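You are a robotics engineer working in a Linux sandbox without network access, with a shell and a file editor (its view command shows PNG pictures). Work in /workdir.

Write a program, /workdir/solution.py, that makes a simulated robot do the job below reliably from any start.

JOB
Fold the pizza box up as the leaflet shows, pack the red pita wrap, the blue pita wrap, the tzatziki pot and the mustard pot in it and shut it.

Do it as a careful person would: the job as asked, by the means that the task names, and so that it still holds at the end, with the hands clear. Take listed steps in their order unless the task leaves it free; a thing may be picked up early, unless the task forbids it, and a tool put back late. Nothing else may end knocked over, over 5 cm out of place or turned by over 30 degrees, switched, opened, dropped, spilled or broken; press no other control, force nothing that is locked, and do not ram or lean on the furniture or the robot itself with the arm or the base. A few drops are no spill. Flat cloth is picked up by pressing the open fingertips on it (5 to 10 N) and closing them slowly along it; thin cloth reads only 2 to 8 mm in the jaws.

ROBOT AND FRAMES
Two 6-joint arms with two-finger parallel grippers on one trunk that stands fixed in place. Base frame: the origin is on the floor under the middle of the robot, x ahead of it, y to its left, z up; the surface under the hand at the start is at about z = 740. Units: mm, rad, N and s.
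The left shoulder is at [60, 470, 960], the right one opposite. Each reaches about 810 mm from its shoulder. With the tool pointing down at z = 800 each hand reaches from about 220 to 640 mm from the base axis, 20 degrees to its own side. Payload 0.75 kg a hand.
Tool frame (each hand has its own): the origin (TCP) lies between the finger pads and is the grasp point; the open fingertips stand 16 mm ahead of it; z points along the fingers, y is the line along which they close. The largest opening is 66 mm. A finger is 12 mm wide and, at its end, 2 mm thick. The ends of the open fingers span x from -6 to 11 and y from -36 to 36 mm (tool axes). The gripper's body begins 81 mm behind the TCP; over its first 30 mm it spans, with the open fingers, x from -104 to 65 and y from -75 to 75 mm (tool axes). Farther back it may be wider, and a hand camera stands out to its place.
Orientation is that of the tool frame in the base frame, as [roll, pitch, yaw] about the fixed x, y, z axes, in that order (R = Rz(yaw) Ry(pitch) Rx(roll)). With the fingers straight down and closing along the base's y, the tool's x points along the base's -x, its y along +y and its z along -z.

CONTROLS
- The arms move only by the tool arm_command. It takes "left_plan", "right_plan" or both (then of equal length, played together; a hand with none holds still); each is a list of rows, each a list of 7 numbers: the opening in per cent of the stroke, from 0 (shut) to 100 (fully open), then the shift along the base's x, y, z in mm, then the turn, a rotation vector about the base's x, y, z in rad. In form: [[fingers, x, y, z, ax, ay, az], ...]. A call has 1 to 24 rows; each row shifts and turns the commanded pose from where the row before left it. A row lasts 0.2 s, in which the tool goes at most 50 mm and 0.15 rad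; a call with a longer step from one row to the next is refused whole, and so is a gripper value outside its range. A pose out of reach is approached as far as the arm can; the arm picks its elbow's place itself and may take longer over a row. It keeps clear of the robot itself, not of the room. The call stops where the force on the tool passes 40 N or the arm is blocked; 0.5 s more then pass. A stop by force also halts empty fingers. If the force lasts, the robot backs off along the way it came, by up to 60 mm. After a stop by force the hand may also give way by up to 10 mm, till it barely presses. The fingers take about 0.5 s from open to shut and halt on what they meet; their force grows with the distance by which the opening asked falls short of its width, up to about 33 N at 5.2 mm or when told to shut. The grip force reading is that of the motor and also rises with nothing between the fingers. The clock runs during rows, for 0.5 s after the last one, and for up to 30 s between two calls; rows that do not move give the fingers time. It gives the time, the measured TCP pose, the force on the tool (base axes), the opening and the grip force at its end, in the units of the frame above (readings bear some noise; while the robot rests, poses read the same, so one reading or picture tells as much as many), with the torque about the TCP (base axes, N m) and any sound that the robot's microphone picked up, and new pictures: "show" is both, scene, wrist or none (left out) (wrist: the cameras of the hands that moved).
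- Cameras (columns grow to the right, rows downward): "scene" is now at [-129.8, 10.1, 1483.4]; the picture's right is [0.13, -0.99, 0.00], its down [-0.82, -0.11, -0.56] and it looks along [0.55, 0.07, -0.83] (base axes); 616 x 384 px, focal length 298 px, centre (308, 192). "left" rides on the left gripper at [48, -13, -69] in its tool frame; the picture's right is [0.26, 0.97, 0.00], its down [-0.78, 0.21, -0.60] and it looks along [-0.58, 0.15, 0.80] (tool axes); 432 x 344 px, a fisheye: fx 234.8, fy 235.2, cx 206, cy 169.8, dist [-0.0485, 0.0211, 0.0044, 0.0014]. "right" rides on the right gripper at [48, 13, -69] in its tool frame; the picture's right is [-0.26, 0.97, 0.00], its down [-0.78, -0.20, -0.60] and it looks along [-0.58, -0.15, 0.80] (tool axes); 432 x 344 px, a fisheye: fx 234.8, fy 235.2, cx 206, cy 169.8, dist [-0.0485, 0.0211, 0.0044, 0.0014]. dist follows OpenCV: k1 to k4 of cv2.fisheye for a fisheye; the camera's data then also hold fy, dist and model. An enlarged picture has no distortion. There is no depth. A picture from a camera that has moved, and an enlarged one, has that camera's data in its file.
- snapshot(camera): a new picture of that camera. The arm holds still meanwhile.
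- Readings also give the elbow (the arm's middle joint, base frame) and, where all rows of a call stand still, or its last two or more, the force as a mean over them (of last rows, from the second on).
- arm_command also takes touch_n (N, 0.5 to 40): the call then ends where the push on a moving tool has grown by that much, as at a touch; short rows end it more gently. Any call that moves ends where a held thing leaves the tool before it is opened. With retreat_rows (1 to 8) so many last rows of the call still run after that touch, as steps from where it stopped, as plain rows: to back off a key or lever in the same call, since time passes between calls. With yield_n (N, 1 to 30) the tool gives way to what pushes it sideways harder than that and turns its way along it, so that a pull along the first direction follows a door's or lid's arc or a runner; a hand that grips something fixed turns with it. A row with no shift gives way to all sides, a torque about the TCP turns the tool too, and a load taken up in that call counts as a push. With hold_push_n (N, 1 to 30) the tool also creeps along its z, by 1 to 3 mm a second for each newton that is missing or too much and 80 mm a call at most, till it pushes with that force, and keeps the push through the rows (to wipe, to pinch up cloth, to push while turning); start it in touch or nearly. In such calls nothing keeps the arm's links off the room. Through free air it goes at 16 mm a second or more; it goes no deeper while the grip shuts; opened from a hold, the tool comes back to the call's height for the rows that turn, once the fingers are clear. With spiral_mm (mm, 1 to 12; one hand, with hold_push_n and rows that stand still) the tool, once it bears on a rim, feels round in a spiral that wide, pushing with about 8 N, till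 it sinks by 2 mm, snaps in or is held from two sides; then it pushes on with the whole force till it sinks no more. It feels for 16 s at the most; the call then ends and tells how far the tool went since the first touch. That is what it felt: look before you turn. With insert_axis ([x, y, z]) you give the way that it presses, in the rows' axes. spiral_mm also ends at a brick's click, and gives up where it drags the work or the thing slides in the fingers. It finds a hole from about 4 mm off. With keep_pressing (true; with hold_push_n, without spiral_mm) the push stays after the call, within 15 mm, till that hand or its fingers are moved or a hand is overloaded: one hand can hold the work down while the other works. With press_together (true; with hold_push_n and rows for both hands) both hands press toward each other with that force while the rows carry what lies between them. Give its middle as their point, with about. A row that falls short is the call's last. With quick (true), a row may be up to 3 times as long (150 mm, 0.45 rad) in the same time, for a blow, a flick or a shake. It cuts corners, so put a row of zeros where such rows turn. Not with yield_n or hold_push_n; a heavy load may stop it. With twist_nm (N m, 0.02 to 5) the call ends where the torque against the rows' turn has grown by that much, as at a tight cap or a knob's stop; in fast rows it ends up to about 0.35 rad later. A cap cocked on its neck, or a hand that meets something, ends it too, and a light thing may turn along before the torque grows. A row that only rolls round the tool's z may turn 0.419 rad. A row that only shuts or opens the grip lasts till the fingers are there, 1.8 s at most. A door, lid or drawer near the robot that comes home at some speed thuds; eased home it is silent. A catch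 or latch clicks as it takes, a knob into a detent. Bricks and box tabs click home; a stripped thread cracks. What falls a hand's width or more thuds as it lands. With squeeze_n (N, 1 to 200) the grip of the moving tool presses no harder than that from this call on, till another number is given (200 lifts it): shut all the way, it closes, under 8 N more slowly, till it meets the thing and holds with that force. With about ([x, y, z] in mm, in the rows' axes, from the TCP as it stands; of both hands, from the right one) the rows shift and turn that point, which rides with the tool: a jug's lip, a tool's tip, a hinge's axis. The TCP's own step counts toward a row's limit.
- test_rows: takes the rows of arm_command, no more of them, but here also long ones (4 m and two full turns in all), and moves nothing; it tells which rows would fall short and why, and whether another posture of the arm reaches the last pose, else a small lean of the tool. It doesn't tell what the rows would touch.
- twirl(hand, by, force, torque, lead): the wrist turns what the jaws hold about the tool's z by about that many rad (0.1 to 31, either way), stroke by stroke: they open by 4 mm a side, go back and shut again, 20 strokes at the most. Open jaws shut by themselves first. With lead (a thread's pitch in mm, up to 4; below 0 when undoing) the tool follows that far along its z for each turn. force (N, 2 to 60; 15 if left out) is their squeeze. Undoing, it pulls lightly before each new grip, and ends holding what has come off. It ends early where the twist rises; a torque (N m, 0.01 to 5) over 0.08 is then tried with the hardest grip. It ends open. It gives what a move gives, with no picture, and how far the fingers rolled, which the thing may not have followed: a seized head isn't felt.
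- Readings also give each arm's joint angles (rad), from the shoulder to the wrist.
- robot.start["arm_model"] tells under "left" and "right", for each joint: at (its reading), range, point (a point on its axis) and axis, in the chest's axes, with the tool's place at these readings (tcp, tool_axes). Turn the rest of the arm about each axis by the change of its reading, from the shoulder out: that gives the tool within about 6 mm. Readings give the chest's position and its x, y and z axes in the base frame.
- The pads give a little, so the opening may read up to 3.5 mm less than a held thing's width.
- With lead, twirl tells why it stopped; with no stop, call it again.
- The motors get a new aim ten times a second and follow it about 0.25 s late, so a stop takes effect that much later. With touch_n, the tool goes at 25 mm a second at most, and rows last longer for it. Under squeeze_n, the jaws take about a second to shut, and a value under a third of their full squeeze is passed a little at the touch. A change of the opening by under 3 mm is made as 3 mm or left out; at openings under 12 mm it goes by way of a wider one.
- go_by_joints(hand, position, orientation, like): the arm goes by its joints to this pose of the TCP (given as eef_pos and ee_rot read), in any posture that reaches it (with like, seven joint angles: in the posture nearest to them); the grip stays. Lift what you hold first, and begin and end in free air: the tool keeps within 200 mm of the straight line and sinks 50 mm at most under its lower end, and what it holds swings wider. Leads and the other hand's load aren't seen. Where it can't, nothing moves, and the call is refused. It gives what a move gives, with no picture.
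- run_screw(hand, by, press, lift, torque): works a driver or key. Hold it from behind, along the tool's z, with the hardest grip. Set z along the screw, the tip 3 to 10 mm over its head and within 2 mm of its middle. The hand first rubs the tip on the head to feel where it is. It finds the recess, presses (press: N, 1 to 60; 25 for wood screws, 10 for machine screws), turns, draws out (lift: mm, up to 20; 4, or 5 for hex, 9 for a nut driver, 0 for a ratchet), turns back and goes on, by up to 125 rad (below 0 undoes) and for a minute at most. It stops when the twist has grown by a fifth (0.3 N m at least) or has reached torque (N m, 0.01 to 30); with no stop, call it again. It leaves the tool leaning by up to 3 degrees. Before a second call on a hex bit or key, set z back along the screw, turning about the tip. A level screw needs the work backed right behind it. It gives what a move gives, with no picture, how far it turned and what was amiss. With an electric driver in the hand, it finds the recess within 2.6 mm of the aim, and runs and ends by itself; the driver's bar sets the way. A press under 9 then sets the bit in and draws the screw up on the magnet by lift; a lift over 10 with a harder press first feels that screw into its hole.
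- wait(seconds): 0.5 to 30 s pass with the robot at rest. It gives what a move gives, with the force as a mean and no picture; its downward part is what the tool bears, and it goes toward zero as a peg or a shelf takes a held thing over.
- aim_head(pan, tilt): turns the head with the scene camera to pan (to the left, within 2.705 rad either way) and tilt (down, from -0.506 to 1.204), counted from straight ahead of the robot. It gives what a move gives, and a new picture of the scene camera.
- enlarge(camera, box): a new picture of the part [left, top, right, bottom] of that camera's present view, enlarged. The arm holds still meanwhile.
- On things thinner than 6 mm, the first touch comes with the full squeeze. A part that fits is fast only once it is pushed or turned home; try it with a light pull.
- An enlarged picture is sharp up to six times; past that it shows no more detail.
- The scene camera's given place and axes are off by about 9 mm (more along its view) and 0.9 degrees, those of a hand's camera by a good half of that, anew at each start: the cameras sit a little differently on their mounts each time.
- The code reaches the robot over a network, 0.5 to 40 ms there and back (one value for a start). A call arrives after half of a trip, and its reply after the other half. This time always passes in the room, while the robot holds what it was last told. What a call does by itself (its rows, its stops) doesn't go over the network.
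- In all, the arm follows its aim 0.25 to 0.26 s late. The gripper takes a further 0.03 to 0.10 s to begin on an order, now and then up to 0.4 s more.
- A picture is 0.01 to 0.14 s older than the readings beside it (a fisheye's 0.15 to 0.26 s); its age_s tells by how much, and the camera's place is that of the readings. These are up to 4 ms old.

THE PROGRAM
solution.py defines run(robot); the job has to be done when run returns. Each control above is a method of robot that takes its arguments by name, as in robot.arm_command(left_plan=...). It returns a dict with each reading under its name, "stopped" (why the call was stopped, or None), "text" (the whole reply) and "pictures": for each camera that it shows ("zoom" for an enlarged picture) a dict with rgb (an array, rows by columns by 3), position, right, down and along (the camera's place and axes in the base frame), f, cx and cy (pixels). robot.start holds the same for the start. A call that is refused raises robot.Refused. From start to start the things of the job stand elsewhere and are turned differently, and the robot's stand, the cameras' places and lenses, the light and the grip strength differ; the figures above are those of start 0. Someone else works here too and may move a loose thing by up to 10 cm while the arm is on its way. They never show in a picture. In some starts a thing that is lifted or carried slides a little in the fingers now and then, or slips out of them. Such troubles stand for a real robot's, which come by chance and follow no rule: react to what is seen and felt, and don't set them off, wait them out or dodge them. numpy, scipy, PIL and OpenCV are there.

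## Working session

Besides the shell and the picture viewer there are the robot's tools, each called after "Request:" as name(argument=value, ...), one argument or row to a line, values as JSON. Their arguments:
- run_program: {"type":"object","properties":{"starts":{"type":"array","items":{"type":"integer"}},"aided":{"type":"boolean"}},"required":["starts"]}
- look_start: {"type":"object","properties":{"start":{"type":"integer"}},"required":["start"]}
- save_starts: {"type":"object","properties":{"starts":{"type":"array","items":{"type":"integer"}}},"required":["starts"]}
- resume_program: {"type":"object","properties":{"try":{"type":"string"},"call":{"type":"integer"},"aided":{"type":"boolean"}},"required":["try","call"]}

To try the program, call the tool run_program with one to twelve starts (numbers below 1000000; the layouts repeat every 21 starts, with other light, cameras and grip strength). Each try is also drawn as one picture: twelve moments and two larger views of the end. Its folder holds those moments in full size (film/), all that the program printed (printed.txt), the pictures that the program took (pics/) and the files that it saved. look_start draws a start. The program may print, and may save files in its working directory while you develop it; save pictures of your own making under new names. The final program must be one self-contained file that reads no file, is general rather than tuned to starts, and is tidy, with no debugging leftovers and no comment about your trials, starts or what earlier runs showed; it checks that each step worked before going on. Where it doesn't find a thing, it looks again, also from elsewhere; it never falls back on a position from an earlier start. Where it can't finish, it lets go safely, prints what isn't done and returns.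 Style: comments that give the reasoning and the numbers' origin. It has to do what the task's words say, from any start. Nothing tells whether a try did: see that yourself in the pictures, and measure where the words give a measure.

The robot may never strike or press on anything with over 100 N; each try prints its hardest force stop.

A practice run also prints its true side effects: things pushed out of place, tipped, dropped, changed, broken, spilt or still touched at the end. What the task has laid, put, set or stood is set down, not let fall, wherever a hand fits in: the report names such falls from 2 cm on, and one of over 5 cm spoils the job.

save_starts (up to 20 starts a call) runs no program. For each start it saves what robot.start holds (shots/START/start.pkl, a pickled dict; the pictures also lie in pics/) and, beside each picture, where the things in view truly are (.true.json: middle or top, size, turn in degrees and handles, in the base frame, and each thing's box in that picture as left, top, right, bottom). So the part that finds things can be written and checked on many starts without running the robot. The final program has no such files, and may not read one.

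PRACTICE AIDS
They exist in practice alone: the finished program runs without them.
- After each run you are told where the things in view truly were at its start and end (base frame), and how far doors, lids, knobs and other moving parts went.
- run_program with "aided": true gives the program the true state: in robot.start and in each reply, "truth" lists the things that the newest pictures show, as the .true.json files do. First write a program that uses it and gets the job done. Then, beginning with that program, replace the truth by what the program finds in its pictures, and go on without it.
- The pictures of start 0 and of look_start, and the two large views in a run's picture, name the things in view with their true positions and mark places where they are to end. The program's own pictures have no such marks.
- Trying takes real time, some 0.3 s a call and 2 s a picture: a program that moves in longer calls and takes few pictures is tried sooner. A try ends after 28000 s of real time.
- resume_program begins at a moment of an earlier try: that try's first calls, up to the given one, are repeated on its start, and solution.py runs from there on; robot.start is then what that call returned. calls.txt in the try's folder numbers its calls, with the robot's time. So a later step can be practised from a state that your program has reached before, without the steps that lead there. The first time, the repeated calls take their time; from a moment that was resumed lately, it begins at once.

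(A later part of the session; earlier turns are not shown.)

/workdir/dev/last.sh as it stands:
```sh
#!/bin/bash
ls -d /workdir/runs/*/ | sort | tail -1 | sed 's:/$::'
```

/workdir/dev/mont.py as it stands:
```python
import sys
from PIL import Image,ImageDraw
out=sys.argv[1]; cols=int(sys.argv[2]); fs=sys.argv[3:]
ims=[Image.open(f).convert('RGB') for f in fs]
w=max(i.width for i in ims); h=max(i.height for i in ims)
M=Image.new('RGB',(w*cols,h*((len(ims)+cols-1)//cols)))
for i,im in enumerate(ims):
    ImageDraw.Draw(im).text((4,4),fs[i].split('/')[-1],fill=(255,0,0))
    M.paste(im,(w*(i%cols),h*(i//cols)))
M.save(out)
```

```bash
cd /workdir; R=$(dev/last.sh); cat $R/out.txt; python3 dev/mont.py v/a.png 2 $(ls $R/pics/*zoom.png | sed -n '1p;9p')
```

```text
hold r #6 tip=[ 87.1 -26.8   8. ] lag=[ -5.1  -7.2 -26. ] r=2.6 F=[-2.2 -2.7 13.1] gap=0.0
down l #14 tip=[-155.6  -33.7    0.6] lag=[-0.9  1.4 -3. ] r=0.2 F=[-4.3  4.6  7.8] gap=65.9
-155 1.1 l #15 tip=[-155.1  -32.2    1.5] lag=[ 0.1  2.2 -0.4] r=0.5 F=[-1.1  0.4 -4.3] gap=65.9
-152 0.8 l #16 tip=[-152.4  -31.6    1.3] lag=[ 0.4  1.6 -0.5] r=0.5 F=[-2.6  4.5  1.7] gap=65.9
-148 0.7 l #17 tip=[-152.1  -31.5    0.6] lag=[4.1 1.5 0.1] r=0.7 F=[-5.1  3.9  3.2] gap=65.9
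-144 1.1 l #18 tip=[-151.3  -31.6    0.5] lag=[7.3 1.6 0.6] r=1.1 F=[-9.5  5.3  3.4] gap=65.9
-140 1.5 l #19 tip=[-149.5  -32.4    0.5] lag=[9.5 2.4 1.1] r=1.0 F=[-10.9   6.3   7.2] gap=65.9
45 l #20 tip=[-126.8  -32.7   36.3] lag=[0.9 2.7 1. ] r=0.6 F=[-1.   0.2 -3.8] gap=65.9
 | Lside=1 RFear=1 | box ([431.0, 129.0, 741.0], 180.0, 0)
-115 l #22 tip=[-116.   -31.1   31.8] lag=[1.  1.1 1.2] r=0.5 F=[-2.7  4.8 -0.2] gap=65.9
held | Lside=1 RFear=1 | box ([431.0, 129.0, 741.0], 180.0, 0)
free | Lside=1 RFear=1 | box ([431.0, 129.0, 741.0], 180.0, 0)
-103 l #26 tip=[-106.1  -32.5   30.9] lag=[3.1 2.5 2.1] r=0.3 F=[-5.7  3.9  0.2] gap=65.8
held | LLwing=1 Lside=1 RFear=1 | box ([431.0, 129.0, 741.0], 180.0, 0)
free | LLwing=1 Lside=1 RFear=1 | box ([431.0, 129.0, 741.0], 180.0, 0)
-90 l #30 tip=[-98.8 -34.7  30.8] lag=[8.8 4.7 2.2] r=1.3 F=[-11.2   4.5   3. ] gap=65.1
held | LLwing=1 Lside=1 RFear=1 | box ([431.0, 129.0, 741.0], 180.0, 0)
free | LLwing=1 Lside=1 RFear=1 | box ([431.0, 129.0, 741.0], 180.0, 0)
-80 l #34 tip=[-93.3 -38.5  30.6] lag=[13.3  8.5  2.4] r=1.6 F=[-13.6   4.1   4.3] gap=64.6
held | LLwing=1 Lside=1 RFear=1 | box ([431.0, 129.0, 741.0], 180.0, 0)
free | LLwing=1 Lside=1 RFear=1 | box ([431.0, 129.0, 741.0], 180.0, 0)
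after | Lside=1 RFear=1 | box ([431.0, 129.0, 741.0], 180.0, 0)
after | Lside=1 RFear=1 | box ([431.0, 129.0, 741.0], 180.0, 0)
```

View /workdir/v/a.png

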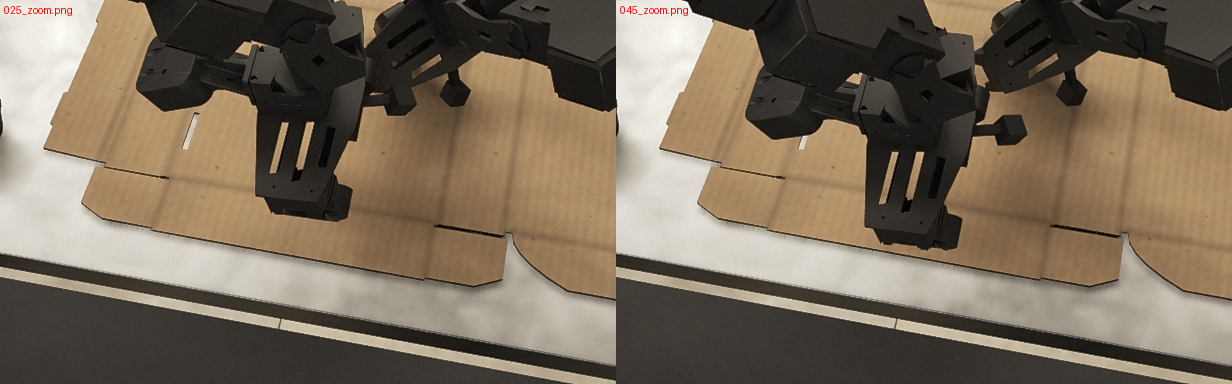

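```bash
cd /workdir; ls; ls dev runs; cat dev/core.py; cat dev/mk.sh dev/last.sh
```

```text
__pycache__
dev
pics
runs
shots
solution.py
start0
v
dev:
cal.pkl
cal1.py
carve.py
core.py
e1.py
e2.py
e3.py
e4.py
e5.py
fit0.py
fr.py
fr2.py
fr3.py
last.sh
mk.sh
mont.py
montage.py
rect.py
vox.npz

runs:
003_start4
004_start4
005_start17
005_start25
005_start4
006_start4
007_start4
008_start4
009_start13
010_start4
011_start4
012_start4
013_start4
014_start4
import numpy as np, cv2, pickle, json
from scipy.spatial.transform import Rotation as Rot, Slerp
np.set_printoptions(precision=1, suppress=True, linewidth=200)
A=lambda *a: np.array(a[0] if len(a)==1 else a,float)
rad=np.radians; deg=np.degrees
def unit(v): v=np.asarray(v,float); return v/np.linalg.norm(v)
def Rx(a): c,s=np.cos(a),np.sin(a); return np.array([[1,0,0],[0,c,-s],[0,s,c]])
def Ry(a): c,s=np.cos(a),np.sin(a); return np.array([[c,0,s],[0,1,0],[-s,0,c]])
def Rz(a): c,s=np.cos(a),np.sin(a); return np.array([[c,-s,0],[s,c,0],[0,0,1]])
def rexp(v): return cv2.Rodrigues(np.asarray(v,float))[0]
def rlog(R): return Rot.from_matrix(R).as_rotvec()
def frame(z,x=None,y=None):
    z=unit(z)
    if x is not None:
        x=unit(A(x)-z*(z@A(x))); y=np.cross(z,x)
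    else:
        y=unit(A(y)-z*(z@A(y))); x=np.cross(y,z)
    return np.stack([x,y,z],1)
SIDE={'left':1,'right':-1}
UP,OFF,FORE,HAND=300.,59.55,300.,199.7
LINK2TOOL=np.array([[0,0,1],[0,1,0],[-1,0,0.]])
QLO=A(-3.054,-1.815,0.035,-3.054,-1.832,-3.054); QHI=A(3.054,1.221,3.106,3.054,2.199,3.054)
def fk(h,q,full=False):
    s=-SIDE[h]; p0=A(60,470*SIDE[h],960)
    R1=Rz(s*q[0]); R2=R1@Ry(q[1]); p1=p0+R2@A(OFF,0,UP)
    R3=R1@Ry(q[1]+q[2]-np.pi/2); p2=p1+R3[:,0]*FORE
    R4=R3@Rx(s*q[3]); R5=R4@Ry(q[4]); R6=R5@Rx(s*q[5]); p=p2+R6[:,0]*HAND
    R=R6@LINK2TOOL
    if not full: return p,R
    ax=[A(0,0,s),R1[:,1],R1[:,1],s*R3[:,0],R4[:,1],s*R5[:,0]]; pt=[p0,p0,p1,p2,p2,p2]
    J=np.array([np.r_[np.cross(a,p-o),a] for a,o in zip(ax,pt)]).T
    return p,R,J,(p0,p1,p2)
def ik(h,p,R):
    s=-SIDE[h]; w=p-R[:,2]*HAND-A(60,470*SIDE[h],960)
    yaw=np.arctan2(w[1],w[0]); r=np.hypot(w[0],w[1]); L=np.hypot(UP,OFF); d=np.hypot(r,w[2])
    if d>L+FORE-0.5: return None
    up=np.arctan2(w[2],r)+np.arccos((L*L+d*d-FORE**2)/(2*L*d))
    q2=np.pi/2-up-np.arctan2(OFF,UP)
    pitch=np.arctan2(L*np.sin(up)-w[2],r-L*np.cos(up))
    M=(Rz(yaw)@Ry(pitch)).T@R@LINK2TOOL.T
    b=np.arccos(np.clip(M[0,0],-1,1)); a=np.arctan2(M[1,0],-M[2,0]); c=np.arctan2(M[0,1],M[0,2])
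    return A(s*yaw,q2,pitch+np.pi/2-q2,s*a,b,s*c)
def cam_axes(c): return np.stack([c['right'],c['down'],c['along']],1)
def project(c,P,R=None,t=None):
    R=cam_axes(c) if R is None else R; t=c['position'] if t is None else t
    d=(np.asarray(P,float)-t)@R
    if c.get('model')=='fisheye':
        r=np.hypot(d[...,0],d[...,1])+1e-9; th=np.arctan2(r,d[...,2]); k=c['dist']; t2=th*th
        m=th*(1+t2*(k[0]+t2*(k[1]+t2*(k[2]+t2*k[3]))))/r
        return np.stack([c['cx']+c['f']*m*d[...,0],c['cy']+c['fy']*m*d[...,1]],-1)
    return np.stack([c['cx']+c['f']*d[...,0]/d[...,2],c['cy']+c['f']*d[...,1]/d[...,2]],-1)
def rays(c,uv):
    uv=np.asarray(uv,float); x=(uv[...,0]-c['cx'])/c['f']; y=(uv[...,1]-c['cy'])/c.get('fy',c['f'])
    if c.get('model')=='fisheye':
        r=np.hypot(x,y)+1e-9; th=r.copy(); k=c['dist']
        for _ in range(8):
            t2=th*th; th=r/(1+t2*(k[0]+t2*(k[1]+t2*(k[2]+t2*k[3]))))
        return np.stack([np.sin(th)*x/r,np.sin(th)*y/r,np.cos(th)],-1)
    d=np.stack([x,y,np.ones_like(x)],-1); return d/np.linalg.norm(d,axis=-1,keepdims=True)
def PLAY(h,p): return rad(A(.16,.55+.0014*np.hypot(p[0]-60,abs(p[1])-470),.45,0,0,0))
class Rig:
    def __init__(s,robot,off=None):
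        s.robot=robot; s.r=robot.start; s.log=[]; s.truth={}
        s.off=off or {h:np.zeros(6) for h in SIDE}
        s.play={h:np.zeros(6) for h in SIDE}; s.des={}
        s.cg={h:min(100,s.r[h+'_finger_gap']/0.66) for h in SIDE}
        s.scene=s.r.get('pictures',{}).get('scene'); s.note(s.r)
        for h in SIDE: s.sync(h)
    def note(s,r):
        for x in r.get('truth') or []: s.truth[x['name'].replace('pizza box ','')]=dict(x,t=s.r['time_s'])
    def q(s,h): return np.delete(A(s.r[h+'_joint angles']),2)
    def pose(s,h):
        p=A(s.r[h+'_eef_pos']); R=Rot.from_euler('xyz',s.r[h+'_ee_rot']).as_matrix()
        q=s.q(h); p0,R0=fk(h,q); p1,R1=fk(h,q+s.off[h])
        return p+p1-p0,R1@R0.T@R
    def sync(s,h): s.des[h]=s.pose(h)
    def force(s,h): return A(s.r[h+'_wrist_force'])
    def call(s,name,**kw):
        r=getattr(s.robot,name)(**kw)
        if 'left_eef_pos' in r: s.r=r
        if 'scene' in r.get('pictures',{}): s.scene=r['pictures']['scene']
        s.note(r)
        s.log.append(dict(name=name,kw=kw,r=r,des=dict(s.des),last={k:v for k,v in s.r.items() if k!='pictures'}))
        return r
    def rows(s,paths,step,turn):
        rows={h:[] for h in paths}
        for i in range(max(len(p) for p in paths.values())):
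            seg={}
            for h,pa in paths.items():
                p,R,g=pa[min(i,len(pa)-1)]; p0,R0=s.des[h]
                p=p0 if p is None else A(p); R=R0 if R is None else R; s.cg[h]=s.cg[h] if g is None else g
                seg[h]=(p0,R0,p-p0,rlog(R@R0.T)); s.des[h]=(p,R)
            n=max(1,*[int(np.ceil(max(np.linalg.norm(d)/step,np.linalg.norm(w)/turn)-1e-6)) for _,_,d,w in seg.values()])
            for h,(p0,R0,d,w) in seg.items():
                q=ik(h,p0,R0); c=fk(h,q-s.off[h]+PLAY(h,p0)*s.play[h])
                for k in range(1,n+1):
                    q1=ik(h,p0+d*k/n,rexp(w*k/n)@R0)
                    if q1 is None or (q1<QLO).any() or (q1>QHI).any() or np.abs(q1-q).max()>1.2: raise ValueError(f'{h} unreachable {p0+d*k/n} {None if q1 is None else deg(q1)}')
                    s.play[h]=np.clip(s.play[h]+(q1-q)/rad(.1),-1,1); q=q1
                    c1=fk(h,q-s.off[h]+PLAY(h,p0+d*k/n)*s.play[h])
                    rows[h].append([float(s.cg[h]),*map(float,c1[0]-c[0]),*map(float,rlog(c1[1]@c[1].T))]); c=c1
        return rows
    def move(s,step=25,turn=0.1,free=True,**kw):
        paths={h:kw.pop(h) for h in SIDE if h in kw}
        paths={h:(p if isinstance(p,list) else [p]) for h,p in paths.items()}
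        for h in paths:
            if free is True or free==h: 
                d=s.des[h]; s.sync(h)
                p,R,g=paths[h][0]; paths[h][0]=(d[0] if p is None else p,d[1] if R is None else R,g)
        rows=s.rows(paths,step,turn)
        N=len(next(iter(rows.values()))); show=kw.pop('show',None)
        for a in range(0,N,24):
            k={h+'_plan':rows[h][a:a+24] for h in rows}
            if show and a+24>=N: k['show']=show
            r=s.call('arm_command',**k,**kw)
            if r['stopped']:
                print('STOP',r['stopped'][:90])
                for h in paths: s.sync(h); s.play[h]*=0
                break
        return r
    def go(s,n=2,tol=1.5,**kw):
        s.move(**kw); hs=[h for h in SIDE if h in kw]
        for _ in range(n):
            hs=[h for h in hs if np.linalg.norm(s.pose(h)[0]-s.des[h][0])>tol]
            if hs: s.move(step=8,**{h:(None,None,None) for h in hs})
    def touch(s,h,dmax,step=1.0,fn=3.5,d=A(0,0,-1)):
        s.sync(h); f0=None
        for i in range(int(dmax/step)):
            s.move(free=False,**{h:(s.des[h][0]+d*step,None,None)}); f=-s.force(h)@d
            if f>2+fn: return True
        return False
    def zoom(s,P,w):
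        if s.scene is None: s.call('snapshot',camera='scene')
        c=s.scene; u,v=project(c,A(P)); hh=w*384/616
        u=np.clip(u,w,616-w); v=np.clip(v,hh,384-hh)
        return s.call('enlarge',camera='scene',box=[int(u-w),int(v-hh),int(u+w),int(v+hh)])['pictures']['zoom']
    def aim(s,pan,tilt): return s.call('aim_head',pan=pan,tilt=tilt)['pictures']['scene']
    def say(s,tag,*hs,B=None,pt=(0,0,16)):
        for h in hs:
            p,R=s.pose(h); t=p+R@A(pt); d=s.des[h][0]+s.des[h][1]@A(pt)-t; F=s.force(h)
            if B: t=B[1].T@(t-B[0]); d=B[1].T@d; F=B[1].T@F
            print(f"{tag} {h[0]} #{len(s.log)} tip={t} lag={d} r={deg(np.linalg.norm(rlog(s.des[h][1]@R.T))):.1f} F={F} gap={s.r[h+'_finger_gap']}")
    def angles(s,tag=''):
        t=s.r['time_s']; sh=lambda n:''.join(w[0] for w in n.split()[:-1]).upper()+n.split()[-1]
        b=s.truth.get('pizza box')
        print(tag,'|',' '.join(f"{sh(n)}={x['now']:.0f}" for n,x in sorted(s.truth.items()) if 'now' in x and x['t']>=t-.5 and abs(x['now'])>.5),'| box',b and (b['centre'],b['yaw'],b['tilt']))
    def save(s): pickle.dump(s.log,open('log.pkl','wb'))
OFF4={'left':rad(A(0.05,-0.2,0.56,-0.54,0.01,1.47)),'right':rad(A(0.05,0.14,-0.35,-0.14,-1.25,0.32))}
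def true_box(t):
    d={x['name']:x for x in t}; b=d['pizza box']; c=A(b['centre']); c[2]=740
    yaw=rad(b['yaw']-180)
    if 'pizza box lid' in d and abs(d['pizza box lid']['centre'][2]-741)<2:
        Y=c[:2]-A(d['pizza box lid']['centre'])[:2]; yaw=np.arctan2(-Y[0],Y[1])
    return c,Rz(yaw)
import builtins
_out=[]
def print(*a,**k):
    s=' '.join(str(x) for x in a)
    try:
        import __main__
        if getattr(__main__,'__file__','').startswith('/workdir/dev') or __name__=='core': return builtins.print(s)
    except Exception: pass
    with open('out.txt','a') as f: f.write(s+'\n')
#!/bin/bash
cd /workdir; cat "${@/#/dev/}" > solution.py; python3 -m py_compile solution.py
#!/bin/bash
ls -d /workdir/runs/*/ | sort | tail -1 | sed 's:/$::'
```

```bash
cd /workdir; cat dev/e3.py; cat dev/fit0.py; cat dev/cal1.py; cat dev/mont.py
```

```text
def run(robot):
    g=Rig(robot,OFF4)
    try: job(g)
    finally: g.save()
def job(g):
    B=true_box(g.robot.start['truth']); c,Rb=B
    W=lambda *p:c+Rb@A(p)
    def at(p,R,pt,gr=None): return (W(*p)-R@A(pt),R,gr)
    g.aim(0.2,0.95)
    TIP=(2.5,0,16); Y=-30
    RH=frame(Rb@A(.6,.8,-1),x=Rb@A(-.6,-.8,0))
    RL=frame(Rb@A(.12,-.1,-1),y=Rb@A(-1,0,0))
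    FP=(2.5,33,16)
    g.move(left=(A(300,300,950),frame([0,0,-1],x=[-1,-.3,0]),100))
    g.move(left=at((-157,Y,120),RL,FP,100),right=at((85,Y,120),RH,TIP,0))
    g.go(left=at((-157,Y,6),RL,FP,100),right=at((85,Y,15),RH,TIP,0))
    g.move(right=at((82,Y-4,-18),RH,TIP),step=4); g.say('hold','right',B=B,pt=TIP)
    g.touch('left',14); g.say('down','left',B=B,pt=FP)
    tip=lambda:Rb.T@(g.pose('left')[0]+g.pose('left')[1]@A(FP)-c)
    z0=tip()[2]; zc=z0+.5
    for x in [-155,-152,-148,-144,-140]:
        g.move(left=at((x,Y,zc),RL,FP),step=1.5,free=False); g.say(f'{x} {zc:.1f}','left',B=B,pt=FP)
        zc+=.7*(z0+.5-tip()[2])
    g.move(left=[at((-101.5+11-50*np.cos(rad(th)),Y,zc+50*np.sin(rad(th))),RL,FP) for th in range(5,46,5)],step=5,free=False,show='wrist'); g.say('45','left',B=B,pt=FP)
    g.zoom(W(-100,0,20),75); g.angles()
    for x in [-115,-103,-90,-80]:
        g.move(left=at((x,Y,33),RL,FP),step=4,free=False,show='wrist'); g.say(str(x),'left',B=B,pt=FP)
        g.zoom(W(-100,0,20),75); g.angles('held')
        g.move(left=at((-143,Y,28),RL,FP),step=4,free=False); g.zoom(W(-100,0,20),75); g.angles('free')
    for i in range(2):
        g.call('wait',seconds=10); g.zoom(W(-100,0,20),75); g.angles('after')
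from core import *
from scipy.ndimage import map_coordinates
HALF=[(0,211),(40,211),(41,214),(73,214),(74,211),(96.5,211),(99.8,157.5),(103,157.5),(105,164.5),(140.5,164.5),(149.7,144),(149.7,105),(151.2,105),(151.2,-105),(149.7,-105),(149.7,-141),(140.5,-161),(104.5,-161),(103,-157.3),(98.3,-157.3),(98.3,-163),(108,-167),(119,-178),(129,-193),(136.7,-208),(136.7,-337.5),(98.3,-352),(98.3,-360.3),(91.5,-360.3),(80.5,-400.5),(0,-400.5)]
OUT=A(HALF+[(-x,y) for x,y in HALF[-2:0:-1]])
def samples(poly,step,closed=True,minlen=10):
    P=[];T=[];I=[]
    for i in range(len(poly)-(not closed)):
        a,b=poly[i],poly[(i+1)%len(poly)]; L=np.linalg.norm(b-a)
        if L<minlen: continue
        n=max(1,int(L/step))
        for k in range(n): P.append(a+(b-a)*(k+.5)/n); T.append((b-a)/L); I.append(i)
    return A(P),A(T),np.array(I)
P2,T2,IDX=samples(OUT,5); N2=np.c_[-T2[:,1],T2[:,0]]   # outward (polygon is clockwise)
EP=np.c_[P2,np.full(len(P2),3.2)]; EN=np.c_[N2,0*P2[:,0]]; ET=np.c_[T2,0*P2[:,0]]
CRE=[((101.5,100),(101.5,-100)),((-101.5,100),(-101.5,-100)),((-98,-106.5),(98,-106.5)),((-94,-155.6),(94,-155.6)),((97,-170),(97,-350)),((-97,-170),(-97,-350)),((-88,-358.6),(88,-358.6)),((-34,106.5),(34,106.5)),((-96,159),(96,159))]
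cp=[samples(A(c),8,False) for c in CRE]; CP=np.vstack([c[0] for c in cp]); CT=np.vstack([c[1] for c in cp])
CP=np.c_[CP,np.full(len(CP),3.2)]; CT=np.c_[CT,0*CT[:,0]]
def feats(c):
    f=cv2.GaussianBlur(c['rgb'].astype('f'),(0,0),0.8); l=f.mean(2)
    br=(f[...,0]-f[...,2]); ch=br/(f[...,0]+f[...,2]+10)
    card=(ch>0.17)&(l>50); lv=np.median(br[card]) if card.any() else 60; ll=np.median(l[card]) if card.any() else 100
    dark=cv2.morphologyEx((l<0.42*ll).astype('u1'),cv2.MORPH_OPEN,np.ones((4,4),'u1'))
    return br/lv,np.log(l+5),cv2.dilate(dark,np.ones((7,7),'u1'))
def measure(c,F,R,t,w,Bw):
    br,lg,dark=F; out=[]; H,W=br.shape; s=np.arange(-w-4,w+4.1,.5)
    for kind,(P,T) in enumerate(((EP,ET),(CP,CT))):
        if kind and w>8: continue
        Pw=P@Bw[1].T+Bw[0]; u=project(c,Pw,R,t); tt=project(c,Pw+T@Bw[1].T,R,t)-u; sc=np.linalg.norm(tt,axis=1); tt/=sc[:,None]
        n=np.c_[tt[:,1],-tt[:,0]]
        ok=(u[:,0]>3)&(u[:,1]>3)&(u[:,0]<W-4)&(u[:,1]<H-4)&(((Pw-t)@R)[:,2]>0)
        xy=u[:,None]+s[None,:,None]*n[:,None]
        g=lambda im,o=1: map_coordinates(im,[xy[...,1],xy[...,0]],order=o,mode='nearest')
        bad=g(dark,0)>0
        if kind==0:
            v=g(br); k=3; d=np.zeros_like(v); d[:,k:-k]=v[:,:-2*k]-v[:,2*k:]; thr=0.3
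        else:
            v=sum(map_coordinates(lg,[xy[...,1]+j*tt[:,1:],xy[...,0]+j*tt[:,:1]],order=1,mode='nearest') for j in (-3,-1.5,0,1.5,3))/5
            k=8; d=np.zeros_like(v); d[:,k:-k]=np.minimum(v[:,:-2*k],v[:,2*k:])*.5+.25*(v[:,:-2*k]+v[:,2*k:])-v[:,k:-k]; thr=0.035
        d[bad]=0; d[:,np.abs(s)>w]=0
        j=np.clip((d*(1-.4*(s/w)**2)).argmax(1),1,len(s)-2); i=np.arange(len(j))
        a,b,e=d[i,j-1],d[i,j],d[i,j+1]; off=s[j]+.5*np.clip(.5*(a-e)/(a-2*b+e-1e-9),-1,1)
        ok&=(b>thr)&(a>0)&(e>0)&~bad[:,len(s)//2]
        out.append((P[ok],(u+off[:,None]*n)[ok],n[ok],np.full(ok.sum(),1. if kind==0 else .5),np.where(ok)[0]+kind*10000))
    return [np.concatenate(x) for x in zip(*out)]
def fitcam(c,Bw,R=None,t=None,ws=(30,30,22,15,10,7,5,3,3)):
    F=feats(c); R0=cam_axes(c) if R is None else R; t0=c['position'] if t is None else t; x=np.zeros(6)
    S=A(15,15,15,.07,.07,.07)
    for w in ws:
        P,U,N,wt,ids=measure(c,F,rexp(x[3:])@R0,t0+x[:3],w,Bw); Pw=P@Bw[1].T+Bw[0]
        res=lambda x:((project(c,Pw,rexp(x[3:])@R0,t0+x[:3])-U)*N).sum(1)
        for it in range(5):
            r=res(x); J=np.stack([(res(x+np.eye(6)[k]*S*1e-3)-r)/1e-3 for k in range(6)],1)
            sg=max(.5,w/5); W=wt/(1+(r/sg)**2)/sg**2/4
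            Hh=J.T@(J*W[:,None])+np.eye(6); x=x-S*np.linalg.solve(Hh,J.T@(W*r)+x/S)
    r=res(x)
    return dict(R=rexp(x[3:])@R0,t=t0+x[:3],x=x,n=len(r),rms=np.median(np.abs(r)),sd=S*np.sqrt(np.diag(np.linalg.inv(Hh))),U=U,r=r,ids=ids,P=P,N=N)
def draw(c,Bw,R,t,U=None):
    im=c['rgb'].copy()
    for u in project(c,np.vstack([EP,CP])@Bw[1].T+Bw[0],R,t): 
        if np.abs(u).max()<2000: cv2.circle(im,tuple(np.round(u).astype(int)),1,(0,0,255),-1)
    if U is not None:
        for u in U: im[int(np.clip(round(u[1]),0,im.shape[0]-1)),int(np.clip(round(u[0]),0,im.shape[1]-1))]=(0,255,0)
    return im
def montage(ims,cols,f):
    from PIL import Image
    w=max(i.shape[1] for i in ims); h=max(i.shape[0] for i in ims); M=np.zeros((h*((len(ims)+cols-1)//cols),w*cols,3),'u1')
    for i,im in enumerate(ims): M[h*(i//cols):h*(i//cols)+im.shape[0],w*(i%cols):w*(i%cols)+im.shape[1]]=im
    Image.fromarray(M).save(f)
if __name__=='__main__':
    data={}
    for st in [17,4,25]:
        log=pickle.load(open(f'/workdir/runs/005_start{st}/log.pkl','rb'))
        Bw=true_box(json.load(open(f'/workdir/shots/{st}/pics/000_scene.true.json'))['things']); ims=[]; data[st]=[]
        for e in log:
            for h,c in e['r'].get('pictures',{}).items():
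                if h not in SIDE: continue
                f=fitcam(c,Bw); r=e['r']; p=A(r[h+'_eef_pos']); R=Rot.from_euler('xyz',r[h+'_ee_rot']).as_matrix()
                dR=rexp(f['x'][3:]); dp=f['t']+dR@(p-c['position'])-p
                data[st].append((h,r,c,f,Bw))
                if st==17: print(h[0],f['n'],round(f['rms'],2),'dp',dp,'dw tool',R.T@deg(f['x'][3:]),'sd',f['sd'][:3].max().round(1),'q',deg(np.delete(r[h+'_joint angles'],2)).round())
                ims.append(draw(c,Bw,f['R'],f['t'],f['U']))
        if st==17: montage(ims[:4]+ims[16:20],4,'/workdir/v/a.png')
    pickle.dump(data,open('/workdir/dev/cal.pkl','wb'))
from fit0 import *
from scipy.optimize import least_squares
data=pickle.load(open('cal.pkl','rb'))
np.set_printoptions(precision=2)
def grav(h,q):
    p,R,J,(p0,p1,p2)=fk(h,q,True); ax=J[3:].T; pt=[p0,p0,p1,p2,p2,p2]
    ms=[((p0+p1)/2,.8,2),((p1+p2)/2,.8,4),(p2+(p-p2)*.45+R[:,0]*-8,.8,6)]
    return A([sum(m*9.81*np.cross(x-pt[i],[0,0,-1])@ax[i] for x,m,k in ms if i<k)/1000 for i in range(6)])
for mode in [0,1]:
  for st in data:
    for h in SIDE:
        D=[d for d in data[st] if d[0]==h and d[3]['rms']<.6 and d[3]['sd'][:3].max()<2.5]
        def pred(x,d):
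            _,r,c,f,Bw=d; q=np.delete(A(r[h+'_joint angles']),2); p=A(r[h+'_eef_pos']); R=Rot.from_euler('xyz',r[h+'_ee_rot']).as_matrix()
            J=fk(h,q,True)[2]; dq=rad(x[:6]+mode*x[12:18]*grav(h,q)); e=J@dq
            cl=R.T@(c['position']-p); cR=R.T@cam_axes(c)
            p=p+e[:3]; R=rexp(e[3:])@R
            return p+R@(cl+x[6:9])+A(x[18],x[19],0),R@rexp(rad(x[9:12]))@cR
        def res(x):
            o=[]
            for d in D:
                t,R=pred(x,d); f=d[3]; Pw=f['P']@d[4][1].T+d[4][0]
                o.append(((project(d[2],Pw,R,t)-f['U'])*f['N']).sum(1)[np.abs(f['r'])<1]/4)
            return np.r_[np.concatenate(o),x[:6]/3,x[6:9]/3,x[9:12]/.5,x[12:18]/A(1,1,1,2,2,2),x[18:]/1]
        s=least_squares(res,np.zeros(20),loss='soft_l1'); x=s.x
        E=[]
        for d in D:
            t,R=pred(x,d); f=d[3]; tip=d[2]['position']; pl=cam_axes(d[2]).T@(A(d[1][h+'_eef_pos'])-tip)
            E.append(np.r_[t+R@pl-f['t']-f['R']@pl,deg(rlog(R@f['R'].T))])
        print(mode,st,h[0],len(D),'off',x[:6],'cam',x[6:12],'g',x[13:17],'rms',np.sqrt((A(E)**2).mean(0)))
import sys
from PIL import Image,ImageDraw
out=sys.argv[1]; cols=int(sys.argv[2]); fs=sys.argv[3:]
ims=[Image.open(f).convert('RGB') for f in fs]
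w=max(i.width for i in ims); h=max(i.height for i in ims)
M=Image.new('RGB',(w*cols,h*((len(ims)+cols-1)//cols)))
for i,im in enumerate(ims):
    ImageDraw.Draw(im).text((4,4),fs[i].split('/')[-1],fill=(255,0,0))
    M.paste(im,(w*(i%cols),h*(i//cols)))
M.save(out)
```

View /workdir/start0/pics/000_scene.png

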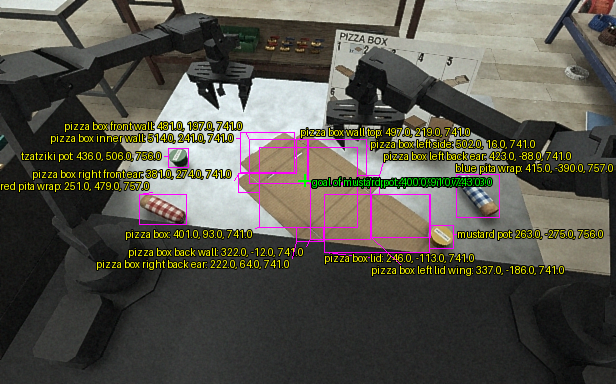

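```bash
cd /workdir; ls v runs/003_start4 runs/003_start4/pics runs/014_start4 runs/014_start4/pics; cat runs/014_start4/out.txt; cat runs/012_start4/out.txt; cat runs/011_start4/out.txt
```

```text
runs/003_start4:
calls.txt
film
film.png
pics
printed.txt
solution.py

runs/003_start4/pics:
000_left.json
000_left.png
000_right.json
000_right.png
000_scene.json
000_scene.png
001_left.json
001_left.png
001_right.json
001_right.png
001_scene.json
001_scene.png
002_scene.json
002_scene.png
003_zoom.json
003_zoom.png
004_zoom.json
004_zoom.png
005_zoom.json
005_zoom.png
006_zoom.json
006_zoom.png
007_zoom.json
007_zoom.png
008_zoom.json
008_zoom.png
009_zoom.json
009_zoom.png
010_zoom.json
010_zoom.png

runs/014_start4:
calls.txt
film
film.png
log.pkl
out.txt
pics
printed.txt
solution.py

runs/014_start4/pics:
000_left.json
000_left.png
000_right.json
000_right.png
000_scene.json
000_scene.png
001_scene.json
001_scene.png
024_left.json
024_left.png
025_zoom.json
025_zoom.png
026_left.json
026_left.png
027_zoom.json
027_zoom.png
030_zoom.json
030_zoom.png
031_left.json
031_left.png
032_zoom.json
032_zoom.png
035_zoom.json
035_zoom.png
036_left.json
036_left.png
037_zoom.json
037_zoom.png
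040_zoom.json
040_zoom.png
041_left.json
041_left.png
042_zoom.json
042_zoom.png
045_zoom.json
045_zoom.png
048_zoom.json
048_zoom.png
051_zoom.json
051_zoom.png

v:
a.png
leaf.png
m0.png
m1.png
hold r #6 tip=[ 87.1 -26.8   8. ] lag=[ -5.1  -7.2 -26. ] r=2.6 F=[-2.2 -2.7 13.1] gap=0.0
down l #14 tip=[-155.6  -33.7    0.6] lag=[-0.9  1.4 -3. ] r=0.2 F=[-4.3  4.6  7.8] gap=65.9
-155 1.1 l #15 tip=[-155.1  -32.2    1.5] lag=[ 0.1  2.2 -0.4] r=0.5 F=[-1.1  0.4 -4.3] gap=65.9
-152 0.8 l #16 tip=[-152.4  -31.6    1.3] lag=[ 0.4  1.6 -0.5] r=0.5 F=[-2.6  4.5  1.7] gap=65.9
-148 0.7 l #17 tip=[-152.1  -31.5    0.6] lag=[4.1 1.5 0.1] r=0.7 F=[-5.1  3.9  3.2] gap=65.9
-144 1.1 l #18 tip=[-151.3  -31.6    0.5] lag=[7.3 1.6 0.6] r=1.1 F=[-9.5  5.3  3.4] gap=65.9
-140 1.5 l #19 tip=[-149.5  -32.4    0.5] lag=[9.5 2.4 1.1] r=1.0 F=[-10.9   6.3   7.2] gap=65.9
45 l #20 tip=[-126.8  -32.7   36.3] lag=[0.9 2.7 1. ] r=0.6 F=[-1.   0.2 -3.8] gap=65.9
 | Lside=1 RFear=1 | box ([431.0, 129.0, 741.0], 180.0, 0)
-115 l #22 tip=[-116.   -31.1   31.8] lag=[1.  1.1 1.2] r=0.5 F=[-2.7  4.8 -0.2] gap=65.9
held | Lside=1 RFear=1 | box ([431.0, 129.0, 741.0], 180.0, 0)
free | Lside=1 RFear=1 | box ([431.0, 129.0, 741.0], 180.0, 0)
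-103 l #26 tip=[-106.1  -32.5   30.9] lag=[3.1 2.5 2.1] r=0.3 F=[-5.7  3.9  0.2] gap=65.8
held | LLwing=1 Lside=1 RFear=1 | box ([431.0, 129.0, 741.0], 180.0, 0)
free | LLwing=1 Lside=1 RFear=1 | box ([431.0, 129.0, 741.0], 180.0, 0)
-90 l #30 tip=[-98.8 -34.7  30.8] lag=[8.8 4.7 2.2] r=1.3 F=[-11.2   4.5   3. ] gap=65.1
held | LLwing=1 Lside=1 RFear=1 | box ([431.0, 129.0, 741.0], 180.0, 0)
free | LLwing=1 Lside=1 RFear=1 | box ([431.0, 129.0, 741.0], 180.0, 0)
-80 l #34 tip=[-93.3 -38.5  30.6] lag=[13.3  8.5  2.4] r=1.6 F=[-13.6   4.1   4.3] gap=64.6
held | LLwing=1 Lside=1 RFear=1 | box ([431.0, 129.0, 741.0], 180.0, 0)
free | LLwing=1 Lside=1 RFear=1 | box ([431.0, 129.0, 741.0], 180.0, 0)
after | Lside=1 RFear=1 | box ([431.0, 129.0, 741.0], 180.0, 0)
after | Lside=1 RFear=1 | box ([431.0, 129.0, 741.0], 180.0, 0)
hold r #5 tip=[ 49.3 -59.7   7.5] lag=[ -2.3  -4.3 -17.5] r=1.5 F=[-2.4 -1.5 12.8] gap=0.0
down l #13 tip=[-156.5  -62.6    0.1] lag=[-0.5  1.4 -3.2] r=0.2 F=[-3.1  6.5  8. ] gap=65.9
-157 1.1 l #14 tip=[-155.8  -63.5    2.7] lag=[-1.2  3.5 -1.6] r=0.8 F=[ 0.8 -1.6 -2.9] gap=65.9
-155 -0.1 l #15 tip=[-153.6  -60.9    0.4] lag=[-1.4  0.9 -0.5] r=0.5 F=[-3.2  3.5  0.6] gap=65.9
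-152 0.2 l #16 tip=[-151.   -60.9    0.5] lag=[-1.   0.9 -0.3] r=0.6 F=[-3.1  4.8  0.9] gap=65.9
-149 0.5 l #17 tip=[-150.9  -60.9    0.4] lag=[1.9 0.9 0.2] r=0.3 F=[-4.6  5.3  0.8] gap=65.9
-147 0.9 l #18 tip=[-150.7  -61.     0.3] lag=[3.7 1.  0.6] r=0.3 F=[-6.5  6.   2.2] gap=65.9
-145 1.4 l #19 tip=[-150.3  -61.1    0.3] lag=[5.3 1.1 1.1] r=0.4 F=[-8.9  6.7  3. ] gap=65.9
-143 1.8 l #20 tip=[-149.5  -61.7    0.5] lag=[6.5 1.7 1.3] r=0.5 F=[-7.5  5.8  1.5] gap=65.9
-141 2.1 l #21 tip=[-149.   -61.9    0.3] lag=[8.  1.9 1.8] r=0.6 F=[-9.2  3.7  1.7] gap=65.9
 |  | box ([424.0, 130.0, 741.0], 180.0, 0)
5 l #24 tip=[-148.3  -61.8    2.4] lag=[6.9 1.8 4. ] r=0.5 F=[-4.5  0.4 -5. ] gap=65.9
 | Rside=2 | box ([425.0, 130.0, 741.0], 180.0, 0)
10 l #26 tip=[-148.   -61.9    5.3] lag=[7.1 1.9 4.9] r=0.7 F=[-6.4 -0.4 -5.3] gap=65.9
 | Rside=6 | box ([425.0, 130.0, 741.0], 180.0, 0)
17 l #28 tip=[-143.6  -60.7   12.1] lag=[3.9 0.7 3.4] r=0.6 F=[-3.8  0.7 -5.9] gap=65.4
 |  | box ([425.0, 130.0, 741.0], 180.0, 0)
25 l #30 tip=[-143.1  -60.4   15.3] lag=[5.3 0.4 5.8] r=0.7 F=[-4.8 -0.1 -5.5] gap=65.3
 |  | box ([425.0, 130.0, 741.0], 180.0, 0)
35 l #32 tip=[-141.7  -60.    19.3] lag=[7.5 0.  8.4] r=1.0 F=[-5.9  2.3 -7.3] gap=65.0
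 |  | box ([426.0, 129.0, 741.0], 180.0, 0)
45 l #34 tip=[-139.1  -60.8   24.8] lag=[9.3 0.8 8.6] r=1.2 F=[-7.  2. -6.] gap=65.0
 |  | box ([428.0, 128.0, 741.0], 179.0, 0)
55 l #36 tip=[-135.9  -61.2   29.5] lag=[11.5  1.2  8.5] r=1.5 F=[-9.   3.7 -7.9] gap=64.6
 |  | box ([431.0, 127.0, 741.0], 179.0, 0)
(-115, -60, 36) l #38 tip=[-130.7  -63.5   30. ] lag=[15.7  3.5  6. ] r=1.5 F=[-15.4   9.2  -0.9] gap=64.2
 |  | box ([436.0, 123.0, 741.0], 179.0, 0)
(-103, -60, 36) l #40 tip=[-123.5  -66.3   29.9] lag=[20.5  6.3  6.1] r=2.2 F=[-20.4   9.5   1.9] gap=63.5
 |  | box ([444.0, 118.0, 741.0], 179.0, 0)
after |  | box ([444.0, 118.0, 741.0], 178.0, 0)
after |  | box ([444.0, 118.0, 741.0], 178.0, 0)
after |  | box ([444.0, 118.0, 741.0], 178.0, 0)
hold r #6 tip=[ 19.6 -70.7   6.8] lag=[ -2.6  -3.3 -12.8] r=1.3 F=[ 0.  -1.7 12.1] gap=0.0
down l #13 tip=[-157.4   53.    -0.2] lag=[ 0.3 -1.4 -0.9] r=0.4 F=[-0.5  1.  10.7] gap=65.9
-157 0.8 l #14 tip=[-156.    47.2    2. ] lag=[-1.   2.8 -1.2] r=0.5 F=[-1.3  0.9 -2.3] gap=65.9
-155 -0.2 l #15 tip=[-155.5   48.9    0.4] lag=[ 0.5  1.1 -0.6] r=0.2 F=[-2.3  3.1  2. ] gap=65.9
-152 -0.1 l #16 tip=[-151.9   47.8   -0. ] lag=[-0.1  2.2 -0.1] r=0.4 F=[-3.2  3.   0.8] gap=65.9
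-149 0.3 l #17 tip=[-151.1   47.6    0.1] lag=[2.1 2.4 0.2] r=0.4 F=[-4.5  4.2  1.7] gap=65.9
-147 0.6 l #18 tip=[-150.8   47.6    0.1] lag=[3.8 2.4 0.5] r=0.3 F=[-9.2  4.5  4.9] gap=65.9
-145 1.0 l #19 tip=[-149.5   48.6   -0.2] lag=[4.5 1.4 1.2] r=0.3 F=[-8.   4.3  3.5] gap=65.9
-143 1.5 l #20 tip=[-149.3   48.6   -0.2] lag=[6.3 1.4 1.8] r=0.5 F=[-9.8  4.5  4.7] gap=65.9
 |  | box ([424.0, 131.0, 741.0], 179.0, 0)
5 l #23 tip=[-146.5   49.8    2. ] lag=[4.2 0.2 3.9] r=0.7 F=[-4.3  0.3 -5.3] gap=65.9
 | Rside=2 | box ([426.0, 131.0, 741.0], 179.0, 0)
10 l #25 tip=[-143.5   48.9    7.7] lag=[1.7 1.1 2. ] r=0.3 F=[-1.   0.2 -3.1] gap=65.9
 | Rside=1 | box ([426.0, 131.0, 741.0], 178.0, 0)
17 l #27 tip=[-140.5   47.3   14.6] lag=[-0.2  2.7  0.4] r=0.4 F=[-0.2  0.3 -3.9] gap=65.9
 | Rside=1 | box ([426.0, 131.0, 741.0], 178.0, 0)
25 l #29 tip=[-137.7   47.3   20.6] lag=[-1.   2.7  0.1] r=0.4 F=[-0.2  0.6 -3.4] gap=65.9
 | Rside=1 | box ([426.0, 131.0, 741.0], 178.0, 0)
35 l #31 tip=[-134.8   46.4   26.6] lag=[-0.3  3.6  0.7] r=0.4 F=[-0.8  0.8 -2.8] gap=65.9
 | Rside=1 | box ([426.0, 131.0, 741.0], 178.0, 0)
45 l #33 tip=[-129.9   46.4   32.2] lag=[-0.6  3.6  0.7] r=0.3 F=[-1.1  0.3 -4.4] gap=65.9
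 | Rside=1 | box ([426.0, 131.0, 741.0], 178.0, 0)
55 l #35 tip=[-124.4   46.8   36.9] lag=[-0.6  3.2  0.7] r=0.3 F=[-0.3  0.8 -3.7] gap=65.9
 | Rside=1 | box ([426.0, 131.0, 741.0], 178.0, 0)
(-115, 50, 36) l #37 tip=[-114.7   46.9   34.8] lag=[-0.3  3.1  1.2] r=0.2 F=[-2.3  3.5  1.3] gap=65.9
 | Rside=1 | box ([426.0, 131.0, 741.0], 178.0, 0)
(-103, 50, 36) l #39 tip=[-103.1   47.3   35.3] lag=[0.1 2.7 0.7] r=0.2 F=[-3.5  3.4  0.3] gap=65.9
 | Rside=1 | box ([426.0, 131.0, 741.0], 178.0, 0)
after | Rside=1 | box ([426.0, 131.0, 741.0], 178.0, 0)
after | Rside=1 | box ([426.0, 131.0, 741.0], 178.0, 0)
after | Rside=1 | box ([426.0, 131.0, 741.0], 178.0, 0)
```

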